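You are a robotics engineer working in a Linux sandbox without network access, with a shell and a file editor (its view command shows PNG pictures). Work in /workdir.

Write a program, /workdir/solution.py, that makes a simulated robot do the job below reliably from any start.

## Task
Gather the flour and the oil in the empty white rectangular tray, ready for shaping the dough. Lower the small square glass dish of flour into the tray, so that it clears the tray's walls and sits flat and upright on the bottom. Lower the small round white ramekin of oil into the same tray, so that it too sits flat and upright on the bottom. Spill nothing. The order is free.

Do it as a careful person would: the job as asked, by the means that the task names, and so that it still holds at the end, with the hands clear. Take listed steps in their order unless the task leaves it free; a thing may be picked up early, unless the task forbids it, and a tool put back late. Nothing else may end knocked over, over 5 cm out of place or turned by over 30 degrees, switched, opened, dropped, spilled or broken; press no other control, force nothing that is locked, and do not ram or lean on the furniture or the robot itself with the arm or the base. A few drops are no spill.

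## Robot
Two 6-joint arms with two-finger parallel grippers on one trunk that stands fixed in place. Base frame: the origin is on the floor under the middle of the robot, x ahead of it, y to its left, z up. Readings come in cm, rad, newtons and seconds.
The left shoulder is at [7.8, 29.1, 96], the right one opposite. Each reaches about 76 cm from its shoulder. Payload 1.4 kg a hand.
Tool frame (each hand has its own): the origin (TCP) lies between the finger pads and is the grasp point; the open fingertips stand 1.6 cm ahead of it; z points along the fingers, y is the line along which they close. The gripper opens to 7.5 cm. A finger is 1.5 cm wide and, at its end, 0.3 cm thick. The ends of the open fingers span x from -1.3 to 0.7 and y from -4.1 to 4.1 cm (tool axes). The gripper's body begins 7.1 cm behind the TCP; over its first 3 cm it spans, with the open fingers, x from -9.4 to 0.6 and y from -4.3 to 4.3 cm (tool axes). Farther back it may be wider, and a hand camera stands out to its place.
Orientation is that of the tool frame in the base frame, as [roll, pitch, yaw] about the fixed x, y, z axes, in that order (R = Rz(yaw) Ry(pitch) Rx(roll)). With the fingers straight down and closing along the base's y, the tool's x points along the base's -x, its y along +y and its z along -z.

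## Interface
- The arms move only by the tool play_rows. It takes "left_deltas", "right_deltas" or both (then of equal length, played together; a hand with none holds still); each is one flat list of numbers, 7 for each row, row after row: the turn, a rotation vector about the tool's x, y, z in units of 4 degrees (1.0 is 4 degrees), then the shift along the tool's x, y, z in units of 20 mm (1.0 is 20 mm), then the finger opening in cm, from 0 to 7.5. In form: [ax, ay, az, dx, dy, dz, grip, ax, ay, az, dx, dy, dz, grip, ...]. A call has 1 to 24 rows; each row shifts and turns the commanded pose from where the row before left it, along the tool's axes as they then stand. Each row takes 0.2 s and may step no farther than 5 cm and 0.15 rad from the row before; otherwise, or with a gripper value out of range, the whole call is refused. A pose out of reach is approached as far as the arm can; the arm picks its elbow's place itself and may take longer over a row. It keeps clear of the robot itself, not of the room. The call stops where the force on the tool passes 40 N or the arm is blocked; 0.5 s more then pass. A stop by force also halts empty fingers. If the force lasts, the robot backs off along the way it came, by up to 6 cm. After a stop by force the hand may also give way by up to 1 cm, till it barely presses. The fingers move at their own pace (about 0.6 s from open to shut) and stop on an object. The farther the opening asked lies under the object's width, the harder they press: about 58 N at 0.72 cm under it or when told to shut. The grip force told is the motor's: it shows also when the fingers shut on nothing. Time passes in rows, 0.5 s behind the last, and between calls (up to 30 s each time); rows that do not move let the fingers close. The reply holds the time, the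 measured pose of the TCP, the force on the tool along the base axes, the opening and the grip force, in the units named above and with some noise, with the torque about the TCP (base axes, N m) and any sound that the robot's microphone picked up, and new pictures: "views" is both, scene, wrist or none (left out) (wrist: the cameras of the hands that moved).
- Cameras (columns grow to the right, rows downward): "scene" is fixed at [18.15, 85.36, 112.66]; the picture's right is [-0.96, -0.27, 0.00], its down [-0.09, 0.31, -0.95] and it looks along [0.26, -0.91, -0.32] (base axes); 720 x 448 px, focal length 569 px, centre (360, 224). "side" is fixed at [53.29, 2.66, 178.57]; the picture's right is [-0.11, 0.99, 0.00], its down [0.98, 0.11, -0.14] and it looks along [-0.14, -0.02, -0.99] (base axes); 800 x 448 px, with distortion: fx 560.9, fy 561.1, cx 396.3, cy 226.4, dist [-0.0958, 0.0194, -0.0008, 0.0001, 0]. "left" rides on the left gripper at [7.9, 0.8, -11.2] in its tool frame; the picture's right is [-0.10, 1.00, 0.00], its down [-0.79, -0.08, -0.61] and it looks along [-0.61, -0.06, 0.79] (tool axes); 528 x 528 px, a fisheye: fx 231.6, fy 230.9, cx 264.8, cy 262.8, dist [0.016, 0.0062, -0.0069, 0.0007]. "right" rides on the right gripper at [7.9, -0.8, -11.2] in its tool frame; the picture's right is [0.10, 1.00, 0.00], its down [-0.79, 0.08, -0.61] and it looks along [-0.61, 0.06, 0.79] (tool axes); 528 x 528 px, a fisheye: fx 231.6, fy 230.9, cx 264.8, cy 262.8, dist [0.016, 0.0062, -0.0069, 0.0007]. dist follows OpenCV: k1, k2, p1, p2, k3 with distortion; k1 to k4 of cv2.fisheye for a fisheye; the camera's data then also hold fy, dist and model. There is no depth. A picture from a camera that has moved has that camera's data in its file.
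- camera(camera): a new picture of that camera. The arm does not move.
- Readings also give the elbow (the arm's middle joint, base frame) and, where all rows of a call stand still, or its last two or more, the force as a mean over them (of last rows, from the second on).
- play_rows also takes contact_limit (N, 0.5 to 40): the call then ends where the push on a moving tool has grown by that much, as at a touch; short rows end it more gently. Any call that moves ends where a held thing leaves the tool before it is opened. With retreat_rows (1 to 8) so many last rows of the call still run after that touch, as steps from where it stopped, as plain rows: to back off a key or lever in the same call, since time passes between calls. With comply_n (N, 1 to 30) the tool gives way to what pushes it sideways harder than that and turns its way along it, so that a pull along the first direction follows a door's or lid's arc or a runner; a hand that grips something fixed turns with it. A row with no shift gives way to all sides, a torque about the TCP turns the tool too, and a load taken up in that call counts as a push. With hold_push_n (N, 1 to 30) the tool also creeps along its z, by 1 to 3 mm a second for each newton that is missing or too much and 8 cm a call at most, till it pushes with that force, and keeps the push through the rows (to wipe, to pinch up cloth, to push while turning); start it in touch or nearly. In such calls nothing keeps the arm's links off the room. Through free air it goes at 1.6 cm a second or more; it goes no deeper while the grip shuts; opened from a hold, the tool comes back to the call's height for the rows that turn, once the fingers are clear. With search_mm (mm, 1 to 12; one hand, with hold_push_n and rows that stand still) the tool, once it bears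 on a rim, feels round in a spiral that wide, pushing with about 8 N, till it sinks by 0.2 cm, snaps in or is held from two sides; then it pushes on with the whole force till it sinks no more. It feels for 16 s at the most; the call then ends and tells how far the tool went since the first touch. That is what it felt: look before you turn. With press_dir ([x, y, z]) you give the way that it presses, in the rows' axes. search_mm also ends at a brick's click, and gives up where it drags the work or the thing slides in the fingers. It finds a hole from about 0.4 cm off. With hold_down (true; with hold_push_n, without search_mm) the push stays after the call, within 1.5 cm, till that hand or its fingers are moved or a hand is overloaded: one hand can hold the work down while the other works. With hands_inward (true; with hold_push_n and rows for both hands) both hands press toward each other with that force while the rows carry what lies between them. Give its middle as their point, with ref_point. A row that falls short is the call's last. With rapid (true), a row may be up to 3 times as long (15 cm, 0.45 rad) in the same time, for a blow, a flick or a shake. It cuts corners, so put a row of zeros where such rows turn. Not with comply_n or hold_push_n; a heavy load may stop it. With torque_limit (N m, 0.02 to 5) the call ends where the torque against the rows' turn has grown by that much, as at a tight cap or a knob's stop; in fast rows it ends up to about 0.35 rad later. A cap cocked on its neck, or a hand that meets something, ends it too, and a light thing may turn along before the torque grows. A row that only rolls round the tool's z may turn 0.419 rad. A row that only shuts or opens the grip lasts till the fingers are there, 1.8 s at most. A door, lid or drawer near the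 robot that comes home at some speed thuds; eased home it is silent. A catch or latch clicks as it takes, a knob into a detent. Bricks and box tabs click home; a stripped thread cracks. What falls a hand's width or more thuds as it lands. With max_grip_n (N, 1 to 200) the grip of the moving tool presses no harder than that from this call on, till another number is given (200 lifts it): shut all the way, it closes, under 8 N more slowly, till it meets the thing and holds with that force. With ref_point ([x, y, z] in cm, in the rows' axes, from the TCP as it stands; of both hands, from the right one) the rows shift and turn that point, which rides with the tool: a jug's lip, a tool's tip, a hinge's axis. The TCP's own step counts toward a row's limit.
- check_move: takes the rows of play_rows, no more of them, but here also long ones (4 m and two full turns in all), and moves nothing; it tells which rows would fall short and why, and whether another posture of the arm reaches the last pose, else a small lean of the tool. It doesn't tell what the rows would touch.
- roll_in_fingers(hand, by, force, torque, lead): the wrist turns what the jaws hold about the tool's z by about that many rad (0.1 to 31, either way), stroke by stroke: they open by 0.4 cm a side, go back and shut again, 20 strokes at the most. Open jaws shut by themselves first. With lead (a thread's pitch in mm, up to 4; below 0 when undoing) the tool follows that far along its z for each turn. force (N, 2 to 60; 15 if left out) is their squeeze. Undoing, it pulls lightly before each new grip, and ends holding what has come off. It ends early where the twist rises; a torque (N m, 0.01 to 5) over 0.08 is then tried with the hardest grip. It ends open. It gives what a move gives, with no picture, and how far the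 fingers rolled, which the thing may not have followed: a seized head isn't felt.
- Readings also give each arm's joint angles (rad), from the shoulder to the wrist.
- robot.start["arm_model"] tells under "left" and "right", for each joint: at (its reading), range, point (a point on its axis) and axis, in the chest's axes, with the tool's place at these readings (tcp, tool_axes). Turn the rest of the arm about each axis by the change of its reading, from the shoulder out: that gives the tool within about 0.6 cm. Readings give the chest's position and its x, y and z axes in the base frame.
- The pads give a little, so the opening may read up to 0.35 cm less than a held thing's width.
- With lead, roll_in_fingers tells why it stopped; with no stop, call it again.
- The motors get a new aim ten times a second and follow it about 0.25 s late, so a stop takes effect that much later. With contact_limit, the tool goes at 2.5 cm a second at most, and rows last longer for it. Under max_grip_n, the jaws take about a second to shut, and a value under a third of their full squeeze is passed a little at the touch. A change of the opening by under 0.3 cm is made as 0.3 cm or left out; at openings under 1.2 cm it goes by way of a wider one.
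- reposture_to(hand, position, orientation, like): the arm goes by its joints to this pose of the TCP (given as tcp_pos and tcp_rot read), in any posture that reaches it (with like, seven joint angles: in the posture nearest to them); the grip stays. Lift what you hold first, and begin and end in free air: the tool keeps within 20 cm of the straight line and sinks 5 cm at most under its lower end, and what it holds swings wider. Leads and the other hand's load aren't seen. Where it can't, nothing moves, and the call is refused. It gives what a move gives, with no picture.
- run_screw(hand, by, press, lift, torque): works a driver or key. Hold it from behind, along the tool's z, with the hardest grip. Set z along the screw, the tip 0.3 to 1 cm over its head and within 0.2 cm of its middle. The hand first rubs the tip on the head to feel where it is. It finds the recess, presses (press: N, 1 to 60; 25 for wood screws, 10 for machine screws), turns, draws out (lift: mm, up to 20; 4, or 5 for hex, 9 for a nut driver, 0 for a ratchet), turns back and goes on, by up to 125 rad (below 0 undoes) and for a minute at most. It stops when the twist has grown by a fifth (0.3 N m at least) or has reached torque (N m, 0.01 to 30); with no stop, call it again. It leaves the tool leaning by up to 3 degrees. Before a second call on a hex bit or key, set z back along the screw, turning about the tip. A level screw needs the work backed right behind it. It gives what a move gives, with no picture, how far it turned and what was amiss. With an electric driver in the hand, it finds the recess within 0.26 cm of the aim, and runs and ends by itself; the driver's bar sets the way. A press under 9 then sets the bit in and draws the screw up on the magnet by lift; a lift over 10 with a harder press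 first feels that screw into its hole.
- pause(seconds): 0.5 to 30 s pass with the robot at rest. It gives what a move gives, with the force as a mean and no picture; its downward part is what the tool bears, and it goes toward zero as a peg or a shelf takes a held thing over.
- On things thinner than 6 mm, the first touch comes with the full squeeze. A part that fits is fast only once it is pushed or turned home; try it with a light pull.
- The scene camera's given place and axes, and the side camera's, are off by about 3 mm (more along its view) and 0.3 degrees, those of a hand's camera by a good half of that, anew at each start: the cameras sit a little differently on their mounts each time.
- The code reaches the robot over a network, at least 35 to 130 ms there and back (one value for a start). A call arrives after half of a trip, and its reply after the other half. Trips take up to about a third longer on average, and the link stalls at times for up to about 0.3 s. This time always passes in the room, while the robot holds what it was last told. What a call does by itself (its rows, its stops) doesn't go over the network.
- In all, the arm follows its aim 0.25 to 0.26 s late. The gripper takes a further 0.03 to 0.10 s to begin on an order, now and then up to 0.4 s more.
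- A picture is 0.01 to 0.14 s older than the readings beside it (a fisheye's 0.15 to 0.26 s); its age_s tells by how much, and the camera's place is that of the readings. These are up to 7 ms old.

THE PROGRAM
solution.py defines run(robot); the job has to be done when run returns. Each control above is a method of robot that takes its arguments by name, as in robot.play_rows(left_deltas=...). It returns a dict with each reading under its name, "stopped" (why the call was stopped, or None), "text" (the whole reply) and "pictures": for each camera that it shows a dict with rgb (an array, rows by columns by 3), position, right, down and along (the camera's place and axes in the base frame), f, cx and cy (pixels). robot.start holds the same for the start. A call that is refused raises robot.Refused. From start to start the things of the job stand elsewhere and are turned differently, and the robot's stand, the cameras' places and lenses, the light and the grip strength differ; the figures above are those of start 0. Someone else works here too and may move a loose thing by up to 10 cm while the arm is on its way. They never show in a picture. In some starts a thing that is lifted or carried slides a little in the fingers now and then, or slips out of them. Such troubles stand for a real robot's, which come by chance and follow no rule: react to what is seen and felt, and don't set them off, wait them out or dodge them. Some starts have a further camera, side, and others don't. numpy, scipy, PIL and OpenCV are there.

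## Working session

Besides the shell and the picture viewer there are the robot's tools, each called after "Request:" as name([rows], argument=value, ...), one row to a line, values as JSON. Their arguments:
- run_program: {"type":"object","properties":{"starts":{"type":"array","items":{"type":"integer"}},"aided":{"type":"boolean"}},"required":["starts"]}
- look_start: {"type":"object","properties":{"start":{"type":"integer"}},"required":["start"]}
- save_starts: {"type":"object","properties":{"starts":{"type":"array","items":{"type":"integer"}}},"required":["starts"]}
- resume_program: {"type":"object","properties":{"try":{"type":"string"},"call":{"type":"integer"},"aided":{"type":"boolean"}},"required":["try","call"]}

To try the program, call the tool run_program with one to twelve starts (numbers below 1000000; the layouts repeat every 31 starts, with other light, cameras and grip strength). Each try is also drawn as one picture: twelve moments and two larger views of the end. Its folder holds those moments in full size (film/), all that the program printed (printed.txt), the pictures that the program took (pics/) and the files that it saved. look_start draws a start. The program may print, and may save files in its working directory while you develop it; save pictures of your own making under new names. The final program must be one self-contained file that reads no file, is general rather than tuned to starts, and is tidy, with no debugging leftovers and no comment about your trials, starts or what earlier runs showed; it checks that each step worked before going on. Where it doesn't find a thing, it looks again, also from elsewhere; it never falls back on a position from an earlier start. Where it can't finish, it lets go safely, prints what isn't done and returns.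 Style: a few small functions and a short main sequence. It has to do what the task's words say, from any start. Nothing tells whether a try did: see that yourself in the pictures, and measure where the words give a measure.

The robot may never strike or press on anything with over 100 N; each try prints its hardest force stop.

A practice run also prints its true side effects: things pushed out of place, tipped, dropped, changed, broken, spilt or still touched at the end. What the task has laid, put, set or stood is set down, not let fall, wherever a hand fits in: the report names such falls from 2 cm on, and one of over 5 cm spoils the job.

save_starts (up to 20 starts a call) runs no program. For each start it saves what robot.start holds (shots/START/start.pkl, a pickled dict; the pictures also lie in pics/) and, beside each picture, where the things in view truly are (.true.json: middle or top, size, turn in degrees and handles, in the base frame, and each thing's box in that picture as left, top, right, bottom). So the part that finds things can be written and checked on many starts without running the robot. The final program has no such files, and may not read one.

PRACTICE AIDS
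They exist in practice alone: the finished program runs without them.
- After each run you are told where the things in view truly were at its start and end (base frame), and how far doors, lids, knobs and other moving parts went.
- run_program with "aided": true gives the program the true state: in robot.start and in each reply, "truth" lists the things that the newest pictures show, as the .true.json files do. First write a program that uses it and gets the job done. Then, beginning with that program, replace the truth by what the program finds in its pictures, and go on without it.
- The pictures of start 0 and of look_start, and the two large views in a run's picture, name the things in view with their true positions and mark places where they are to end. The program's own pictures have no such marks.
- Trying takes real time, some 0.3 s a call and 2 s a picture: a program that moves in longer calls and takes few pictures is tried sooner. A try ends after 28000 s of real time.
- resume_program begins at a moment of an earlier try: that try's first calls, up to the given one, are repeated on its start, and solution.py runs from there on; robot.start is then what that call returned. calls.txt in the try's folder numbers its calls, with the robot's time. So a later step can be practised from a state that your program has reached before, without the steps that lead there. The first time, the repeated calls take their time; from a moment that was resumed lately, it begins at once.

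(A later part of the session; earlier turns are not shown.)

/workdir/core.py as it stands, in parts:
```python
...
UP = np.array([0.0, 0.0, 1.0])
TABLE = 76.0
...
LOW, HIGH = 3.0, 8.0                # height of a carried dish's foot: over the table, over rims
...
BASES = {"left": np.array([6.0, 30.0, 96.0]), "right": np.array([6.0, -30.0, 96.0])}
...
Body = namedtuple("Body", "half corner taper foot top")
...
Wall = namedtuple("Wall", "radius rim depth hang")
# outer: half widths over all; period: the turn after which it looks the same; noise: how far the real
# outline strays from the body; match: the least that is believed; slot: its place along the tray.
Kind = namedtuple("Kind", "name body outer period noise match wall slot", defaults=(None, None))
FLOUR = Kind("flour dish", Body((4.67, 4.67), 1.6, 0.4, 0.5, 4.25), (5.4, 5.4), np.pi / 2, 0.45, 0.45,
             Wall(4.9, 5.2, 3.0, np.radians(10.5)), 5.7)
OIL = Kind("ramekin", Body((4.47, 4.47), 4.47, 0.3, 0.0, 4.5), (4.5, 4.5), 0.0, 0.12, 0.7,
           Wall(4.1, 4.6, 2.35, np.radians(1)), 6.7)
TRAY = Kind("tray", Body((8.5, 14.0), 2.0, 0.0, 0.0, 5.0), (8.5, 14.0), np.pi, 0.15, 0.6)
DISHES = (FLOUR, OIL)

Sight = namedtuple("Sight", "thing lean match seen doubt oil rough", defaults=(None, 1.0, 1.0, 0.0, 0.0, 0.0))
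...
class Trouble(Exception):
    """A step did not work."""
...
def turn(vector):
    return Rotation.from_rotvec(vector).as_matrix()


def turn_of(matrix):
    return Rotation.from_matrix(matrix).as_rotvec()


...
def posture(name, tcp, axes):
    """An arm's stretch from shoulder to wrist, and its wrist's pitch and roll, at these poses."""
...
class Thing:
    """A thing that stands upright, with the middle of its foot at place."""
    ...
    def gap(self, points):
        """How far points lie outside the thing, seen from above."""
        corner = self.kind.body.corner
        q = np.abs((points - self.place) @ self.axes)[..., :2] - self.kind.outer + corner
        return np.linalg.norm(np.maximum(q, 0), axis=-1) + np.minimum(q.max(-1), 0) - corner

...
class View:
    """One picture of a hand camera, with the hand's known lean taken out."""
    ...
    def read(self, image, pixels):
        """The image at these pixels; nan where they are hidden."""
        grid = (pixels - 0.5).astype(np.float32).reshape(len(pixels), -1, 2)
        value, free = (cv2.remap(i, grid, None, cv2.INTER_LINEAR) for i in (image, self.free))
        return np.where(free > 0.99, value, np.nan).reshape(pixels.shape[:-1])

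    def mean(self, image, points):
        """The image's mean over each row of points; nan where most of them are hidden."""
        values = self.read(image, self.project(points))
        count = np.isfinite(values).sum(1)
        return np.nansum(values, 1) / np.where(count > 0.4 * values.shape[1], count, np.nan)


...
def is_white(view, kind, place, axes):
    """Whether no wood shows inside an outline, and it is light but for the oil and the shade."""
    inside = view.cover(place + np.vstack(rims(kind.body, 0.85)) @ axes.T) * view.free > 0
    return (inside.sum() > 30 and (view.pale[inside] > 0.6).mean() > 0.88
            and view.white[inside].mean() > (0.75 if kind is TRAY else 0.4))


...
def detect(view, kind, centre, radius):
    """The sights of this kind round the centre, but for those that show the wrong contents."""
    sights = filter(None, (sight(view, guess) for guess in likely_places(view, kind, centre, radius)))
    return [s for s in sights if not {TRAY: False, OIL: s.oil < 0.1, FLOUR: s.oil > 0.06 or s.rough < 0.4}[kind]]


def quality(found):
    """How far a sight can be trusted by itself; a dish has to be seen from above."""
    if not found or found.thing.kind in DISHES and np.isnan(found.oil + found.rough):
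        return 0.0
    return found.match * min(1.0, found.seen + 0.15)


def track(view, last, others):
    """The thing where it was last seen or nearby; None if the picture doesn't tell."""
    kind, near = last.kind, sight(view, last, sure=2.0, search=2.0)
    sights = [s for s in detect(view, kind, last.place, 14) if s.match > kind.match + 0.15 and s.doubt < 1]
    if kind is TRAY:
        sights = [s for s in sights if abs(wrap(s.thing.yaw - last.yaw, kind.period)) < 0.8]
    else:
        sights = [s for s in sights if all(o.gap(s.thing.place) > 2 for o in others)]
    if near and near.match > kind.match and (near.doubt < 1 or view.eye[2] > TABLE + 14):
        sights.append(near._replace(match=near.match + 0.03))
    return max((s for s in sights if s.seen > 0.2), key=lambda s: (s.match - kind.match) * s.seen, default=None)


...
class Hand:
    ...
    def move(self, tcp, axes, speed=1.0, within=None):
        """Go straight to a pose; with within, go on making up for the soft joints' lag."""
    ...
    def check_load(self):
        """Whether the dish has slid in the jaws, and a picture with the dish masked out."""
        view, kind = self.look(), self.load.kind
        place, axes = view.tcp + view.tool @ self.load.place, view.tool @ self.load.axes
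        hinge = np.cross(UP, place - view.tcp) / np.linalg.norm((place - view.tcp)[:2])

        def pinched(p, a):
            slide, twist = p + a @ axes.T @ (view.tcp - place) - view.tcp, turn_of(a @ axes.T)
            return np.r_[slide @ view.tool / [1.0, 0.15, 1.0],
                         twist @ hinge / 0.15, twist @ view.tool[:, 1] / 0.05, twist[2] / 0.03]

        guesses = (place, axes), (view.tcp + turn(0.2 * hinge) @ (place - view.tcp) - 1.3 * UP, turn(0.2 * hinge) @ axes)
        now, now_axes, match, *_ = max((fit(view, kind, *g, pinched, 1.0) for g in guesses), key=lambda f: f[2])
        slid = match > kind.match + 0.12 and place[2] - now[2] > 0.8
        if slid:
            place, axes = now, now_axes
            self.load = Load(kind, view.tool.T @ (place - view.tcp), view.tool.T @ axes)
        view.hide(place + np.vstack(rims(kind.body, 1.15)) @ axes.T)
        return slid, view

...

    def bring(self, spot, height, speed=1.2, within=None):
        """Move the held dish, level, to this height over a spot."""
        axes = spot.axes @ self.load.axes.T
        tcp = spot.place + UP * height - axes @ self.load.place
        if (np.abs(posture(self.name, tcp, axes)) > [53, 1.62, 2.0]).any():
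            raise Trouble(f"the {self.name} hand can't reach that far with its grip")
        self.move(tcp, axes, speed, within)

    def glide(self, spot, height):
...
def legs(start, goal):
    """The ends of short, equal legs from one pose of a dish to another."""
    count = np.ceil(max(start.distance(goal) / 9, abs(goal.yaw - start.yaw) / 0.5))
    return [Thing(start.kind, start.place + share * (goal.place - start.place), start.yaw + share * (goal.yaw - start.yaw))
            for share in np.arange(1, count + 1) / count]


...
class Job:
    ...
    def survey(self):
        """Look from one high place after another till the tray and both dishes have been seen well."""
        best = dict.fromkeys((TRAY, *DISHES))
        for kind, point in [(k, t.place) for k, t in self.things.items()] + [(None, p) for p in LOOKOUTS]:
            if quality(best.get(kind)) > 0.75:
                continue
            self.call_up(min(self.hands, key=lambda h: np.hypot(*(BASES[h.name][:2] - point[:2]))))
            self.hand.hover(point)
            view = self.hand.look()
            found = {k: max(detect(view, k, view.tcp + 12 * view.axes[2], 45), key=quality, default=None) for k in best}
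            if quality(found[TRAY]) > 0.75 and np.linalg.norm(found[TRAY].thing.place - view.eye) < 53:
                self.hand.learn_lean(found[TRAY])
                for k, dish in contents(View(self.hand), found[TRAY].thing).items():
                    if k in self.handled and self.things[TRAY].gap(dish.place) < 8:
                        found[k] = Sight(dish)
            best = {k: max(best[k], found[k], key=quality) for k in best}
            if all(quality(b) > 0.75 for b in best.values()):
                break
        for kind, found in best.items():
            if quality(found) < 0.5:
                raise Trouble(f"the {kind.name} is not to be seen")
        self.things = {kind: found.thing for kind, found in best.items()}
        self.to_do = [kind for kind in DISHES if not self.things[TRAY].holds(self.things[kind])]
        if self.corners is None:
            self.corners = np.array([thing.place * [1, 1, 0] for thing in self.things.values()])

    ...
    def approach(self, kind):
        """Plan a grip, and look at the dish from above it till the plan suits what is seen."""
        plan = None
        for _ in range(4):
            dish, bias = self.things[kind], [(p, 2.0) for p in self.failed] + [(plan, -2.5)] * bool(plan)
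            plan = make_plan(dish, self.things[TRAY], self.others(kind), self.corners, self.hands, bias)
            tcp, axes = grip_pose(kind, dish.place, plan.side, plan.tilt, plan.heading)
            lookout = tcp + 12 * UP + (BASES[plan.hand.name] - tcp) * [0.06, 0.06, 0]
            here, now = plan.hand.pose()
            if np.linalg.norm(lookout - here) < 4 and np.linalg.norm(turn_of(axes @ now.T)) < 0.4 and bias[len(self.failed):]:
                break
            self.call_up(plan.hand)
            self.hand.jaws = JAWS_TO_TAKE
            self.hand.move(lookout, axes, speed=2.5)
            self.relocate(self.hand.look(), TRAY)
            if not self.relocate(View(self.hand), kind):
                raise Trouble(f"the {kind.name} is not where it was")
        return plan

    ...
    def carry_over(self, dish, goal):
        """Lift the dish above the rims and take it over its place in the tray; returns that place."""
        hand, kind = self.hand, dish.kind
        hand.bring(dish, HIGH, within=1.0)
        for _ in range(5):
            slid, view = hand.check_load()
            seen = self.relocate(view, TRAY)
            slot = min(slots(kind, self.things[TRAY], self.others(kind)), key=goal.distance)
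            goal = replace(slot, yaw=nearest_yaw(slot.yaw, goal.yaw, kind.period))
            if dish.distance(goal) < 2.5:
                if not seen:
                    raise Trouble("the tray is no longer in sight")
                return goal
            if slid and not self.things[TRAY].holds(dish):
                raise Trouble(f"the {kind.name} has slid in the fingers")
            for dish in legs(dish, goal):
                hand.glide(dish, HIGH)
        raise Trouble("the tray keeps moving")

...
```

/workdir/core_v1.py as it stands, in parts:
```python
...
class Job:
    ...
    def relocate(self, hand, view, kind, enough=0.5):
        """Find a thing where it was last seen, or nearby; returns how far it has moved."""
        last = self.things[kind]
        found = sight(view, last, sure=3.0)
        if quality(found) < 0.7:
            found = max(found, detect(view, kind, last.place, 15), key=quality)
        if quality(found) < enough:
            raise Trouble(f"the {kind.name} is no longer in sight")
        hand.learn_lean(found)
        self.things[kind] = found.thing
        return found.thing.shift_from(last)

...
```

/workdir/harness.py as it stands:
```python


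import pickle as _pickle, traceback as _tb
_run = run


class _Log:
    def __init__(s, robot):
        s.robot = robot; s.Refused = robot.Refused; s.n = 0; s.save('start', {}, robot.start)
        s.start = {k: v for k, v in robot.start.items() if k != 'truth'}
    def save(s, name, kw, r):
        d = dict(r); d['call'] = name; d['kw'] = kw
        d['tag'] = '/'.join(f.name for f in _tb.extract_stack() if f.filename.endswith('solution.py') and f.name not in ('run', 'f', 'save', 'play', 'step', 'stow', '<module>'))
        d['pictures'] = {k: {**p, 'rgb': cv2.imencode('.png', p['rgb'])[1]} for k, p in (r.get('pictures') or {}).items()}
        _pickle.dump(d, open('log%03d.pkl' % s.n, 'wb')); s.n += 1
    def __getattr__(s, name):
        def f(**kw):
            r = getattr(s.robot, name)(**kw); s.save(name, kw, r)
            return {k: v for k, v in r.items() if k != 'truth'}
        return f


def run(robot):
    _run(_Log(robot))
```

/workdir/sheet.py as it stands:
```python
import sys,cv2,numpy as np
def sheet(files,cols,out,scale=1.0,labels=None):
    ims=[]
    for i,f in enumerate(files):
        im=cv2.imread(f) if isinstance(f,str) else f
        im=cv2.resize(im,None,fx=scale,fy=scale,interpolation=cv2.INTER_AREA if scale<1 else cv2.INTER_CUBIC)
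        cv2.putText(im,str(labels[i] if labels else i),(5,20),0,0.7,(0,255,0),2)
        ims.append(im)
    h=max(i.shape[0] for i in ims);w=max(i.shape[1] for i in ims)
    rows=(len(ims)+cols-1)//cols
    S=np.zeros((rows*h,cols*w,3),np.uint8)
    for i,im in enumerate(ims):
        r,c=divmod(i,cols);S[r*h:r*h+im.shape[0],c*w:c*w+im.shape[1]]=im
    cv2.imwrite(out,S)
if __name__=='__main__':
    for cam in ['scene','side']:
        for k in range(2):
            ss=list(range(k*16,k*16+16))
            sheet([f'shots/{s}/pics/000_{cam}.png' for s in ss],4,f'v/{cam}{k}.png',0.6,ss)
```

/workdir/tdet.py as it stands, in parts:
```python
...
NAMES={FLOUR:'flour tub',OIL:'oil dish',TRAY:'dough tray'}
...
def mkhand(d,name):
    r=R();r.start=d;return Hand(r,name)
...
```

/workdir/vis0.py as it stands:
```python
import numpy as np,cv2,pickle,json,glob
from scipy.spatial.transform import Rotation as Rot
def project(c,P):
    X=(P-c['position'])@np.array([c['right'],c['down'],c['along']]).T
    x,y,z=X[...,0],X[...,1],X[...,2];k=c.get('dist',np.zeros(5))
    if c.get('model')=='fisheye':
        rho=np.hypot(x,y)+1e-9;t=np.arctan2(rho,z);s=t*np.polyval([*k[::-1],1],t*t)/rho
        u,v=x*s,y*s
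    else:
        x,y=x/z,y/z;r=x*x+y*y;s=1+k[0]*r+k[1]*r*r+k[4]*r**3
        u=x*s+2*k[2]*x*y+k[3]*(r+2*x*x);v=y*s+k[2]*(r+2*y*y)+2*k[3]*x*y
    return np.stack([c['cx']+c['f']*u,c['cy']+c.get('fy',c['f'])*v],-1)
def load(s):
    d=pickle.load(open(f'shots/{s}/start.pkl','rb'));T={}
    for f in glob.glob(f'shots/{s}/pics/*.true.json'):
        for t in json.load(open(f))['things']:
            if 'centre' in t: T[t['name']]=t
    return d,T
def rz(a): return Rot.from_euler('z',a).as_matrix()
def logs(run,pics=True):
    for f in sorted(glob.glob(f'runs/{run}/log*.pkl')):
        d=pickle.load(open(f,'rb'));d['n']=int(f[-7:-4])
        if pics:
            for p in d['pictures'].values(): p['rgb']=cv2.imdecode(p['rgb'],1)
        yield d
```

```bash
cd /workdir && python - <<'E'
s=open('core.py').read()
def rep(a,b):
    global s
    assert s.count(a)==1,(s.count(a),a)
    s=s.replace(a,b)
rep('''# outer: half widths over all; period: the turn after which it looks the same; noise: how far the real
# outline strays from the body; match: the least that is believed; slot: its place along the tray.
Kind = namedtuple("Kind", "name body outer period noise match wall slot", defaults=(None, None))
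FLOUR = Kind("flour dish", Body((4.67, 4.67), 1.6, 0.4, 0.5, 4.25), (5.4, 5.4), np.pi / 2, 0.45, 0.45,
             Wall(4.9, 5.2, 3.0, np.radians(10.5)), 5.7)
OIL = Kind("ramekin", Body((4.47, 4.47), 4.47, 0.3, 0.0, 4.5), (4.5, 4.5), 0.0, 0.12, 0.7,
           Wall(4.1, 4.6, 2.35, np.radians(1)), 6.7)
TRAY = Kind("tray", Body((8.5, 14.0), 2.0, 0.0, 0.0, 5.0), (8.5, 14.0), np.pi, 0.15, 0.6)
''','''# outer: half widths over all; period: the turn after which it looks the same; noise: how far the real
# outline strays from the body; fair, good: the least match that is believed where the thing is
# expected, and elsewhere; slot: its place along the tray.
Kind = namedtuple("Kind", "name body outer period noise fair good wall slot", defaults=(None, None))
FLOUR = Kind("flour dish", Body((4.67, 4.67), 1.6, 0.4, 0.5, 4.25), (5.4, 5.4), np.pi / 2, 0.45, 0.42, 0.6,
             Wall(4.9, 5.2, 3.0, np.radians(10.5)), 5.7)
OIL = Kind("ramekin", Body((4.47, 4.47), 4.47, 0.3, 0.0, 4.5), (4.5, 4.5), 0.0, 0.12, 0.7, 0.85,
           Wall(4.1, 4.6, 2.35, np.radians(1)), 6.7)
TRAY = Kind("tray", Body((8.5, 14.0), 2.0, 0.0, 0.0, 5.0), (8.5, 14.0), np.pi, 0.15, 0.6, 0.87)
''')
rep('''    return (inside.sum() > 30 and (view.pale[inside] > 0.6).mean() > 0.88
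            and view.white[inside].mean() > (0.75 if kind is TRAY else 0.4))
''','''    pale, white = (0.6, 0.75) if kind is TRAY else (0.45, 0.3)
    return inside.sum() > 30 and (view.pale[inside] > pale).mean() > 0.88 and view.white[inside].mean() > white
''')
rep("if s.match > kind.match + 0.15 and s.doubt < 1]","if s.match > kind.good and s.doubt < 1]")
rep("    if near and near.match > kind.match and (near.doubt < 1 or view.eye[2] > TABLE + 14):\n",
    "    if near and near.match > kind.fair and (kind in DISHES or last.gap(view.tcp) < 3):\n")
rep("(s.match - kind.match) * s.seen","(s.match - kind.fair) * s.seen")
rep("slid = match > kind.match + 0.12 and","slid = match > kind.good - 0.03 and")
rep('''    def bring(self, spot, height, speed=1.2, within=None):
        """Move the held dish, level, to this height over a spot."""
        axes = spot.axes @ self.load.axes.T
        tcp = spot.place + UP * height - axes @ self.load.place
        if (np.abs(posture(self.name, tcp, axes)) > [53, 1.62, 2.0]).any():
            raise Trouble(f"the {self.name} hand can't reach that far with its grip")
        self.move(tcp, axes, speed, within)
''','''    def pose_for(self, spot, height):
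        """The tool's pose that holds the dish level at this height over a spot."""
        axes = spot.axes @ self.load.axes.T
        tcp = spot.place + UP * height - axes @ self.load.place
        if (np.abs(posture(self.name, tcp, axes)) > [53, 1.62, 2.0]).any():
            raise Trouble(f"the {self.name} hand can't reach that far with its grip")
        return tcp, axes

    def bring(self, spot, height, speed=1.2, within=None):
        self.move(*self.pose_for(spot, height), speed, within)
''')
rep('''            for dish in legs(dish, goal):
''','''            hand.pose_for(goal, HIGH)       # out of reach: don't set off
            for dish in legs(dish, goal):
''')
open('core.py','w').write(s)
E
grep -n "\.match\b" core.py | grep kind
cat > t17.py <<'E'
"""survey detection on all logged survey views"""
from tdet import *
import glob
n={k:[0,0,0] for k in NAMES}
for run in sorted(sum([glob.glob('runs/'+p) for p in sys.argv[1:]],[])):
    run=run[5:];T={}
    for d in logs(run):
        for t in d.get('truth') or []:
            if 'centre' in t:T[t['name']]=t
        if 'survey' not in d.get('tag',''):continue
        for name in d['pictures']:
            if name not in BASES: continue
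            h=mkhand(d,name);v=View(h)
            for k in NAMES:
                t=T[NAMES[k]];S=detect(v,k,v.tcp+12*v.axes[2],45);e=lambda f:np.linalg.norm((f.thing.place-t['centre'])[:2])
                n[k][0]+=1;n[k][1]+=any(e(f)<5 and quality(f)>.75 for f in S)
                for f in S:
                    if e(f)>5 and quality(f)>.5: n[k][2]+=1;print(run,d['n'],k.name,'q%.2f e%.1f'%(quality(f),e(f)),f.thing.place,'oil%.2f r%.2f'%(f.oil,f.rough),'right one q%.2f'%max([quality(g) for g in S if e(g)<5]+[0]))
print({k.name:v for k,v in n.items()})
E
export OMP_NUM_THREADS=1 OPENBLAS_NUM_THREADS=1; (python t17.py '011*' '012*' > o1.txt & python t17.py '013*' > o2.txt; wait); cat o1.txt o2.txt
```

```text
349:    sights = [s for s in detect(view, kind, last.place, 14) if s.match > kind.good and s.doubt < 1]
354:    if near and near.match > kind.fair and (kind in DISHES or last.gap(view.tcp) < 3):
356:    return max((s for s in sights if s.seen > 0.2), key=lambda s: (s.match - kind.fair) * s.seen, default=None)
011_start12 3 tray q0.52 e5.6 [45.5 13.2 76.5] oil0.00 r0.01 right one q0.99
011_start12 38 flour dish q0.58 e5.6 [47.7  6.1 76. ] oil0.00 r0.78 right one q0.00
011_start12 38 flour dish q0.54 e7.8 [53.8 12.7 76. ] oil0.00 r0.66 right one q0.00
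011_start12 41 flour dish q0.60 e5.3 [51.2 12.9 76.1] oil0.01 r0.79 right one q0.55
011_start12 66 flour dish q0.57 e6.0 [47.9  5.8 76. ] oil0.00 r0.82 right one q0.00
011_start12 69 flour dish q0.59 e5.5 [51.2 13.5 76.1] oil-0.00 r0.67 right one q0.57
011_start12 102 flour dish q0.62 e15.9 [38.2 25.3 76. ] oil-0.03 r0.53 right one q0.00
011_start12 102 flour dish q0.61 e15.5 [32.6 19.2 76.1] oil-0.04 r0.40 right one q0.00
011_start12 102 flour dish q0.59 e5.3 [47.3  6.3 76. ] oil0.00 r0.75 right one q0.00
011_start12 102 flour dish q0.54 e7.9 [53.9 12.  76. ] oil0.00 r0.52 right one q0.00
011_start13 39 flour dish q0.58 e6.6 [50.6 10.2 76.1] oil0.00 r0.80 right one q0.00
011_start13 42 flour dish q0.58 e8.4 [55.7 21.4 76. ] oil-0.00 r0.71 right one q0.55
011_start13 42 tray q0.56 e83.8 [ 74.7 -57.4  76.1] oil0.00 r0.00 right one q0.88
011_start13 69 flour dish q0.58 e6.7 [50.5 10.1 76.1] oil0.00 r0.80 right one q0.00
011_start13 99 flour dish q0.59 e15.0 [40.6 29.1 76.1] oil-0.03 r0.67 right one q0.00
011_start13 99 flour dish q0.57 e7.0 [50.9  9.8 76. ] oil0.00 r0.78 right one q0.00
011_start13 99 flour dish q0.59 e14.9 [35.3 22.7 76.1] oil-0.04 r0.45 right one q0.00
011_start13 99 flour dish q0.58 e9.5 [58.3 15.7 75.9] oil0.00 r0.71 right one q0.00
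011_start14 99 flour dish q0.61 e17.6 [49.7  8.4 76. ] oil-0.03 r0.71 right one q0.60
011_start14 99 flour dish q0.57 e21.1 [45.6  0.  75.9] oil-0.00 r0.69 right one q0.60
011_start15 38 flour dish q0.61 e5.0 [50.4 17.8 76.2] oil-0.01 r0.69 right one q0.59
011_start15 41 flour dish q0.56 e6.2 [51.6 13.1 76.1] oil0.00 r0.62 right one q0.00
011_start15 41 flour dish q0.56 e8.2 [48.   7.6 76.1] oil0.01 r0.64 right one q0.00
011_start15 41 tray q0.50 e89.5 [ 74.5 -64.6  76. ] oil-0.00 r0.00 right one q0.70
011_start15 71 flour dish q0.54 e8.9 [54.3 18.5 76. ] oil0.01 r0.50 right one q0.00
011_start15 71 flour dish q0.55 e6.2 [48.9 10.1 76.1] oil0.00 r0.45 right one q0.00
011_start15 105 flour dish q0.66 e15.5 [35.2 27.3 76. ] oil0.05 r0.66 right one q0.60
011_start15 105 flour dish q0.61 e15.3 [31.1 20.6 76.1] oil-0.03 r0.47 right one q0.60
011_start15 105 flour dish q0.61 e5.4 [50.6 17.7 76.2] oil-0.00 r0.73 right one q0.60
011_start17 6 tray q0.55 e82.3 [ 73.5 -55.7  76.1] oil0.00 r0.00 right one q0.72
011_start17 38 flour dish q0.52 e10.2 [44.8  5.4 76.1] oil-0.00 r0.74 right one q0.00
011_start17 41 tray q0.56 e80.0 [ 73.3 -53.3  76.1] oil0.00 r0.00 right one q0.74
011_start17 67 flour dish q0.53 e10.4 [45.1  5.4 76. ] oil-0.00 r0.71 right one q0.00
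011_start17 96 flour dish q0.53 e14.0 [35.5 26.2 76. ] oil-0.05 r0.43 right one q0.00
011_start17 96 flour dish q0.57 e15.8 [44.4 26.4 76.1] oil-0.04 r0.46 right one q0.00
011_start17 96 flour dish q0.52 e10.5 [45.1  5.3 76. ] oil-0.00 r0.72 right one q0.00
011_start18 36 flour dish q0.56 e33.3 [69.2 20.1 76.1] oil-0.03 r0.90 right one q0.00
011_start18 39 tray q0.57 e72.2 [ 70.7 -60.7  75.9] oil0.00 r0.00 right one q0.85
011_start18 100 flour dish q0.62 e15.8 [51.3 14.6 76.1] oil-0.02 r0.62 right one q0.00
012_start19 41 flour dish q0.59 e5.9 [41.4 24.2 75.9] oil0.00 r0.69 right one q0.00
012_start19 41 flour dish q0.54 e27.3 [63.3 26.4 76. ] oil0.02 r1.00 right one q0.00
012_start19 44 tray q0.53 e92.3 [ 70.1 -63.6  76. ] oil0.00 r0.00 right one q0.00
012_start19 83 flour dish q0.58 e6.1 [41.6 24.3 75.9] oil0.01 r0.66 right one q0.00
012_start20 3 tray q0.52 e35.2 [70.6 22.5 75.9] oil-0.00 r0.64 right one q0.96
012_start20 6 tray q0.50 e6.0 [42.6 13.4 76.1] oil-0.00 r0.05 right one q0.76
012_start20 38 flour dish q0.52 e5.3 [46.8 14.8 76.1] oil0.00 r0.81 right one q0.52
012_start20 38 tray q0.55 e35.6 [71.1 22.  76. ] oil0.00 r0.71 right one q0.97
012_start20 41 flour dish q0.56 e5.5 [46.5  7.1 76.1] oil0.00 r0.83 right one q0.00
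012_start20 41 flour dish q0.57 e8.1 [49.5 15.9 76.1] oil-0.00 r0.71 right one q0.00
012_start20 60 flour dish q0.54 e5.0 [46.6 14.6 76.1] oil0.00 r0.80 right one q0.00
012_start20 60 flour dish q0.56 e5.4 [45.1  6.3 75.9] oil-0.00 r0.79 right one q0.00
012_start20 63 flour dish q0.58 e5.5 [46.6  7.1 76.1] oil0.00 r0.79 right one q0.00
012_start20 63 flour dish q0.57 e8.6 [49.7 16.5 76. ] oil-0.00 r0.70 right one q0.00
012_start20 90 flour dish q0.54 e5.0 [46.5 14.7 76.1] oil0.01 r0.78 right one q0.54
012_start20 90 tray q0.52 e39.9 [73.8 27.6 76.4] oil0.00 r0.20 right one q0.96
012_start20 93 flour dish q0.54 e7.6 [49.  15.7 76.2] oil0.00 r0.69 right one q0.59
012_start20 126 flour dish q0.64 e16.5 [29.1 20.1 76.1] oil-0.04 r0.45 right one q0.54
012_start20 126 flour dish q0.58 e5.5 [45.2  6.2 75.9] oil-0.00 r0.82 right one q0.54
012_start21 6 tray q0.54 e80.9 [ 70.3 -55.8  76. ] oil0.00 r0.00 right one q0.70
012_start21 38 flour dish q0.57 e7.0 [43.5  9.5 76. ] oil-0.00 r0.73 right one q0.00
012_start21 38 tray q0.61 e41.6 [72.2 27.8 76. ] oil0.00 r0.55 right one q0.85
012_start21 41 flour dish q0.57 e10.3 [45.3 16.5 76. ] oil-0.00 r0.67 right one q0.55
012_start21 41 tray q0.54 e80.9 [ 70.5 -55.6  76. ] oil0.00 r0.00 right one q0.68
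012_start21 79 flour dish q0.58 e6.9 [43.5  9.6 76. ] oil-0.00 r0.74 right one q0.00
012_start21 79 tray q0.60 e41.8 [72.2 28.  76. ] oil0.00 r0.60 right one q0.85
012_start22 6 tray q0.57 e82.9 [ 73.7 -58.4  76.1] oil0.00 r0.00 right one q0.92
012_start22 39 flour dish q0.61 e6.5 [33.2 21.4 76. ] oil0.00 r0.53 right one q0.62
012_start22 77 flour dish q0.58 e18.5 [46.4  6.7 76.1] oil-0.03 r0.59 right one q0.64
012_start22 77 flour dish q0.63 e17.2 [52.2 12.4 76.1] oil-0.03 r0.57 right one q0.64
012_start22 77 flour dish q0.59 e6.5 [33.2 21.4 76. ] oil0.00 r0.48 right one q0.64
012_start23 3 tray q0.53 e33.4 [68.2 27.  76.4] oil0.00 r0.24 right one q0.93
012_start23 36 tray q0.51 e34.3 [67.5 33.8 76. ] oilnan rnan right one q0.91
012_start23 36 tray q0.60 e6.0 [29.8 19.8 75.9] oil0.00 r0.85 right one q0.91
012_start23 64 flour dish q0.58 e13.8 [38.2 30.8 76.1] oil-0.01 r0.48 right one q0.00
012_start23 64 flour dish q0.54 e33.5 [61.9 31.6 75.9] oil-0.02 r0.94 right one q0.00
012_start23 64 tray q0.57 e5.3 [30.4 20.  76. ] oil-0.00 r0.80 right one q0.93
012_start23 64 tray q0.54 e32.1 [67.  26.4 76.5] oil0.01 r0.21 right one q0.93
012_start24 3 flour dish q0.51 e28.1 [67.3 23.5 76. ] oil0.01 r0.95 right one q0.92
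012_start24 3 tray q0.53 e36.9 [73.5 22.7 76.1] oilnan rnan right one q0.89
012_start24 39 flour dish q0.56 e7.4 [39.6 22.9 76.1] oil0.00 r0.69 right one q0.00
012_start24 39 flour dish q0.58 e5.2 [46.6 19.4 76.1] oil-0.00 r0.85 right one q0.00
012_start24 42 tray q0.55 e83.4 [ 70.1 -65.3  76. ] oil0.00 r0.00 right one q0.00
012_start24 61 flour dish q0.55 e7.4 [39.6 22.9 76. ] oil0.00 r0.69 right one q0.57
012_start24 64 tray q0.53 e84.0 [ 69.7 -66.1  76.1] oil0.00 r0.00 right one q0.00
012_start24 98 flour dish q0.55 e7.3 [39.7 22.9 76. ] oil-0.00 r0.66 right one q0.00
012_start24 98 flour dish q0.56 e5.3 [47.  18.9 76. ] oil-0.00 r0.78 right one q0.00
012_start24 98 tray q0.51 e38.2 [75. 22. 76.] oil-0.00 r0.73 right one q0.89
012_start25 6 tray q0.57 e83.9 [ 73.7 -57.4  76.1] oil0.00 r0.00 right one q0.69
012_start25 38 flour dish q0.61 e30.2 [68.7 28.8 76. ] oil0.01 r0.98 right one q0.58
012_start25 41 tray q0.55 e85.8 [ 74.1 -59.3  76.1] oil-0.00 r0.00 right one q0.58
012_start25 75 flour dish q0.58 e16.9 [43.8  8.4 76.1] oil-0.02 r0.72 right one q0.57
012_start25 75 flour dish q0.59 e30.7 [69.2 28.9 75.9] oil0.01 r1.00 right one q0.57
012_start26 6 flour dish q0.58 e20.5 [72.2 -4.  76.1] oil0.01 r0.45 right one q0.92
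012_start26 37 flour dish q0.61 e7.0 [46.7 19.6 76.1] oil-0.00 r0.76 right one q0.59
012_start26 37 flour dish q0.58 e26.3 [65.8 31.9 76. ] oil-0.04 r0.98 right one q0.59
012_start26 40 flour dish q0.59 e5.0 [45.8 22.4 76. ] oil0.00 r0.82 right one q0.00
012_start26 40 flour dish q0.57 e42.3 [73.1 -4.  75.9] oil0.03 r0.42 right one q0.00
012_start26 40 tray q0.55 e85.7 [ 77.  -53.6  76.1] oil0.00 r0.00 right one q0.69
012_start26 76 flour dish q0.58 e7.1 [46.9 19.8 76. ] oil-0.00 r0.76 right one q0.60
012_start26 76 flour dish q0.57 e27.0 [66.5 32.2 75.9] oil-0.03 r1.00 right one q0.60
{'flour dish': [82, 25, 72], 'ramekin': [82, 37, 0], 'tray': [82, 64, 28]}
013_start0 36 flour dish q0.56 e11.3 [64.6 34.1 75.7] oil0.00 r0.60 right one q0.00
013_start0 36 flour dish q0.52 e7.8 [61.5 24.3 76. ] oil-0.00 r0.68 right one q0.00
013_start0 36 tray q0.52 e5.0 [44.1 26.9 76.5] oil0.01 r0.11 right one q0.94
013_start0 65 flour dish q0.63 e23.8 [78.5 30.8 76.1] oil0.00 r0.49 right one q0.00
013_start0 65 flour dish q0.55 e6.7 [59.8 32.9 76.1] oil0.00 r0.68 right one q0.00
013_start0 98 flour dish q0.59 e7.7 [61.4 24.3 76.1] oil-0.00 r0.66 right one q0.00
013_start0 98 flour dish q0.59 e6.6 [59.7 32.8 76.1] oil0.00 r0.70 right one q0.00
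013_start27 40 flour dish q0.52 e32.8 [61.9 26.9 75.9] oil-0.05 r0.93 right one q0.00
013_start27 40 tray q0.58 e36.1 [69.8 31.3 76. ] oil0.00 r0.27 right one q0.93
013_start27 43 tray q0.56 e81.0 [ 68.6 -58.7  75.9] oil0.00 r0.00 right one q0.65
013_start27 79 tray q0.60 e34.9 [71.2 23.5 75.9] oil0.02 r1.00 right one q0.94
013_start27 79 tray q0.56 e32.7 [68.2 25.9 76.2] oilnan rnan right one q0.94
013_start27 108 flour dish q0.57 e15.4 [42.7 23.4 76.1] oil-0.04 r0.71 right one q0.00
013_start27 108 flour dish q0.54 e17.1 [48.9 17.4 76.1] oil-0.02 r0.55 right one q0.00
013_start28 3 tray q0.63 e38.9 [72.9 19.6 75.9] oilnan rnan right one q0.90
013_start28 3 tray q0.53 e38.0 [70.7 25.4 76.6] oilnan rnan right one q0.90
013_start28 42 tray q0.56 e91.2 [ 71.  -69.3  76. ] oil0.00 r0.00 right one q0.00
013_start28 78 flour dish q0.57 e14.9 [39.7 22.2 76. ] oil-0.03 r0.67 right one q0.00
013_start28 78 flour dish q0.51 e14.4 [43.1 15.3 76.1] oil-0.03 r0.63 right one q0.00
013_start29 3 tray q0.57 e37.7 [70.6 21.2 76. ] oilnan rnan right one q0.98
013_start29 37 flour dish q0.55 e6.3 [43.5 10.  76.2] oil-0.00 r0.74 right one q0.00
013_start29 37 flour dish q0.58 e7.1 [37.9  4.  76. ] oil0.00 r0.79 right one q0.00
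013_start29 40 flour dish q0.54 e8.0 [45.3 12.1 76. ] oil0.01 r0.73 right one q0.00
013_start29 40 tray q0.50 e5.5 [35.4 10.  75.9] oilnan r0.88 right one q0.59
013_start29 61 flour dish q0.54 e6.5 [43.7  9.7 76.1] oil-0.00 r0.74 right one q0.00
013_start29 61 flour dish q0.56 e7.1 [38.   4.1 76.1] oil0.00 r0.78 right one q0.00
013_start29 64 flour dish q0.54 e8.1 [45.3 12.2 76. ] oil0.01 r0.63 right one q0.00
013_start29 64 ramekin q0.56 e9.7 [77.2 -9.4 75.5] oil0.13 r0.57 right one q0.82
013_start29 64 tray q0.50 e5.6 [35.5  9.9 75.9] oil0.01 r0.79 right one q0.62
013_start29 102 flour dish q0.65 e14.4 [30.6 23.9 76.1] oil0.03 r0.64 right one q0.00
013_start29 102 flour dish q0.56 e6.2 [43.4 10.  76.2] oil-0.00 r0.71 right one q0.00
013_start29 102 flour dish q0.59 e7.0 [37.9  4.1 76.1] oil0.02 r0.78 right one q0.00
013_start30 6 tray q0.60 e92.7 [ 73.6 -57.   76. ] oil0.00 r0.00 right one q0.52
013_start30 43 flour dish q0.53 e7.8 [34.6 13.3 76.2] oil-0.00 r0.69 right one q0.00
013_start30 43 tray q0.60 e41.4 [68.3 26.  76.2] oilnan rnan right one q0.96
013_start30 83 flour dish q0.53 e7.8 [34.6 13.3 76.1] oil-0.00 r0.65 right one q0.00
013_start30 83 tray q0.58 e41.8 [68.6 26.2 76.4] oilnan rnan right one q0.96
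013_start30 83 tray q0.58 e46.0 [73.  24.3 75.8] oilnan rnan right one q0.96
013_start30 83 tray q0.56 e42.7 [69.5 27.7 76.5] oilnan rnan right one q0.96
013_start31 37 flour dish q0.65 e6.2 [59.4 33.1 76.1] oil-0.00 r0.72 right one q0.00
013_start31 37 flour dish q0.54 e7.4 [60.9 24.7 76.1] oil-0.00 r0.63 right one q0.00
013_start31 66 flour dish q0.59 e24.3 [78.9 31.3 76. ] oil0.00 r0.43 right one q0.00
013_start31 66 flour dish q0.63 e5.9 [58.9 33.1 76.2] oil-0.00 r0.74 right one q0.00
013_start31 99 flour dish q0.61 e6.4 [60.3 25.5 76.2] oil-0.00 r0.67 right one q0.00
013_start31 99 flour dish q0.61 e6.9 [59.6 33.9 76.1] oil-0.00 r0.70 right one q0.00
013_start31 130 flour dish q0.57 e7.1 [60.8 25.1 76.1] oil0.00 r0.66 right one q0.00
013_start31 130 flour dish q0.63 e7.7 [60.6 33.9 76. ] oil0.00 r0.71 right one q0.00
013_start31 130 flour dish q0.57 e14.7 [40.2 30.4 76. ] oil-0.04 r0.45 right one q0.00
013_start32 3 tray q0.54 e34.6 [68.7 23.6 75.9] oil-0.01 r0.66 right one q0.95
013_start32 3 tray q0.54 e34.6 [68.6 23.7 75.9] oil-0.01 r0.66 right one q0.95
013_start32 43 tray q0.52 e82.9 [ 71.  -65.6  76. ] oil0.00 r0.00 right one q0.47
013_start32 74 flour dish q0.59 e5.4 [40.4 18.9 76.1] oil0.01 r0.84 right one q0.00
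013_start32 74 flour dish q0.57 e5.6 [46.7 12.6 76. ] oil0.00 r0.64 right one q0.00
013_start32 74 flour dish q0.52 e24.2 [61.  27.2 75.9] oil-0.01 r0.97 right one q0.00
013_start32 77 flour dish q0.62 e6.3 [47.3 12.2 76.1] oil0.00 r0.79 right one q0.00
013_start32 77 tray q0.53 e82.7 [ 70.6 -65.6  76. ] oil0.00 r0.00 right one q0.47
013_start32 102 flour dish q0.61 e5.5 [40.4 18.9 76. ] oil0.01 r0.86 right one q0.55
013_start32 102 flour dish q0.59 e23.9 [60.9 26.9 75.9] oil-0.02 r0.99 right one q0.55
013_start32 102 tray q0.50 e32.0 [65.1 25.1 76.2] oil-0.01 r0.56 right one q0.94
013_start32 102 tray q0.53 e39.0 [69.8 30.8 76.2] oil-0.00 r0.11 right one q0.94
013_start32 137 flour dish q0.59 e5.4 [40.4 18.9 76.1] oil0.01 r0.79 right one q0.00
013_start32 137 flour dish q0.54 e5.1 [46.2 13.  76. ] oil-0.00 r0.67 right one q0.00
013_start33 3 tray q0.55 e37.7 [70.  23.7 76. ] oil0.00 r0.61 right one q0.87
013_start33 39 flour dish q0.62 e5.1 [24.1  9.6 76. ] oil-0.00 r0.71 right one q0.00
013_start33 51 flour dish q0.60 e5.0 [24.2  9.5 76.1] oil-0.00 r0.70 right one q0.00
013_start33 51 tray q0.54 e45.0 [75.6 30.  76. ] oil0.00 r0.18 right one q0.88
013_start33 83 flour dish q0.62 e5.1 [24.1  9.4 76. ] oil-0.00 r0.70 right one q0.00
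013_start33 104 tray q0.61 e38.3 [70.9 23.  76. ] oil0.00 r0.66 right one q0.89
013_start33 104 tray q0.56 e48.4 [79.4 29.5 75.8] oil0.00 r0.25 right one q0.89
013_start33 106 tray q0.58 e31.0 [62.2 25.6 76.7] oil0.00 r0.65 right one q0.58
013_start33 135 flour dish q0.62 e15.5 [39.  21.7 76. ] oil-0.04 r0.63 right one q0.00
013_start33 135 flour dish q0.55 e16.2 [44.4 15.4 76. ] oil-0.03 r0.55 right one q0.00
013_start33 135 flour dish q0.53 e37.7 [63.1 26.2 76. ] oil-0.02 r0.95 right one q0.00
013_start33 135 tray q0.59 e38.0 [70.5 23.1 76. ] oil-0.00 r0.64 right one q0.89
013_start34 6 tray q0.57 e87.4 [ 70.5 -57.4  76. ] oil0.00 r0.00 right one q0.70
013_start34 35 flour dish q0.55 e7.6 [35.  10.4 76.1] oil0.00 r0.60 right one q0.56
013_start34 38 flour dish q0.63 e7.6 [44.3 21.  76. ] oil0.01 r0.84 right one q0.00
013_start34 38 tray q0.57 e89.6 [ 71.1 -59.3  76. ] oil-0.00 r0.00 right one q0.53
013_start34 38 tray q0.54 e5.6 [35.7 27.1 76. ] oilnan rnan right one q0.53
013_start34 76 flour dish q0.56 e7.6 [34.9 10.4 76.1] oil-0.00 r0.59 right one q0.57
013_start35 3 tray q0.58 e33.4 [73.  21.8 75.8] oilnan rnan right one q0.97
013_start35 73 flour dish q0.68 e32.8 [68.  15.1 76.2] oil0.00 r0.42 right one q0.00
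013_start35 73 flour dish q0.60 e5.5 [33.2 24.9 76. ] oil-0.00 r0.76 right one q0.00
013_start35 73 flour dish q0.65 e6.9 [28.9 18.4 76. ] oil-0.00 r0.57 right one q0.00
013_start35 73 tray q0.53 e35.5 [74.2 26.  76.3] oilnan rnan right one q0.97
013_start35 111 flour dish q0.64 e6.9 [28.9 18.3 76.1] oil-0.00 r0.53 right one q0.00
013_start35 111 flour dish q0.59 e5.5 [33.1 24.9 76. ] oil0.01 r0.71 right one q0.00
013_start35 111 flour dish q0.58 e14.3 [44.2  8.6 76. ] oil-0.03 r0.70 right one q0.00
{'flour dish': [66, 22, 54], 'ramekin': [66, 31, 1], 'tray': [66, 45, 33]}
```

```bash
cd /workdir && python - <<'E'
s=open('core.py').read()
def rep(a,b):
    global s
    assert s.count(a)==1,(s.count(a),a)
    s=s.replace(a,b)
rep("if quality(found) < 0.5:","if quality(found) < 0.7:")
rep('''            dish, bias = self.things[kind], [(p, 2.0) for p in self.failed] + [(plan, -2.5)] * bool(plan)
''','''            dish, looked = self.things[kind], plan is not None
            bias = [(p, 2.0) for p in self.failed] + ([(plan, -2.5)] if looked else [])
''')
rep("if np.linalg.norm(lookout - here) < 4 and np.linalg.norm(turn_of(axes @ now.T)) < 0.4 and bias[len(self.failed):]:",
    "if looked and np.linalg.norm(lookout - here) < 4 and np.linalg.norm(turn_of(axes @ now.T)) < 0.4:")
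rep('''    return [Thing(start.kind, start.place + share * (goal.place - start.place), start.yaw + share * (goal.yaw - start.yaw))
            for share in np.arange(1, count + 1) / count]
''','''    places, yaws = (np.linspace(a, b, int(count) + 1) for a, b in ((start.place, goal.place), (start.yaw, goal.yaw)))
    return [Thing(start.kind, place, yaw) for place, yaw in zip(places[1:], yaws[1:])]
''')
rep('''        guesses = (place, axes), (view.tcp + turn(0.2 * hinge) @ (place - view.tcp) - 1.3 * UP, turn(0.2 * hinge) @ axes)
''','''        droop = turn(0.2 * hinge)
        guesses = (place, axes), (view.tcp + droop @ (place - view.tcp) - 1.3 * UP, droop @ axes)
''')
open('core.py','w').write(s)
E
awk 'length>118{print FILENAME": "FNR": "length}' core.py; sed -n 298,308p core.py; cat core.py harness.py > solution.py; python -c "import solution"
```

```text
core.py: 654: 120
    if axes[2, 2] < np.cos(0.17) or not is_white(view, guess.kind, place, axes):
        return None
    lean = turn(np.cross(axes[:, 2], UP))
    upright, ray = lean @ axes, view.eye - place - 3.2 * UP
    thing = Thing(guess.kind, view.tcp + lean @ (place - view.tcp), np.arctan2(upright[1, 0], upright[0, 0]))
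    oil = oiliness(view, place[None], axes)[0] if ray[2] > 0.5 * np.linalg.norm(ray) else np.nan
    return Sight(thing, lean, match, seen, doubt, oil, roughness(view, place[None], axes)[0])


def likely_places(view, kind, centre, radius):
    """The few poses round the centre whose outline best parts pale from wood."""
```

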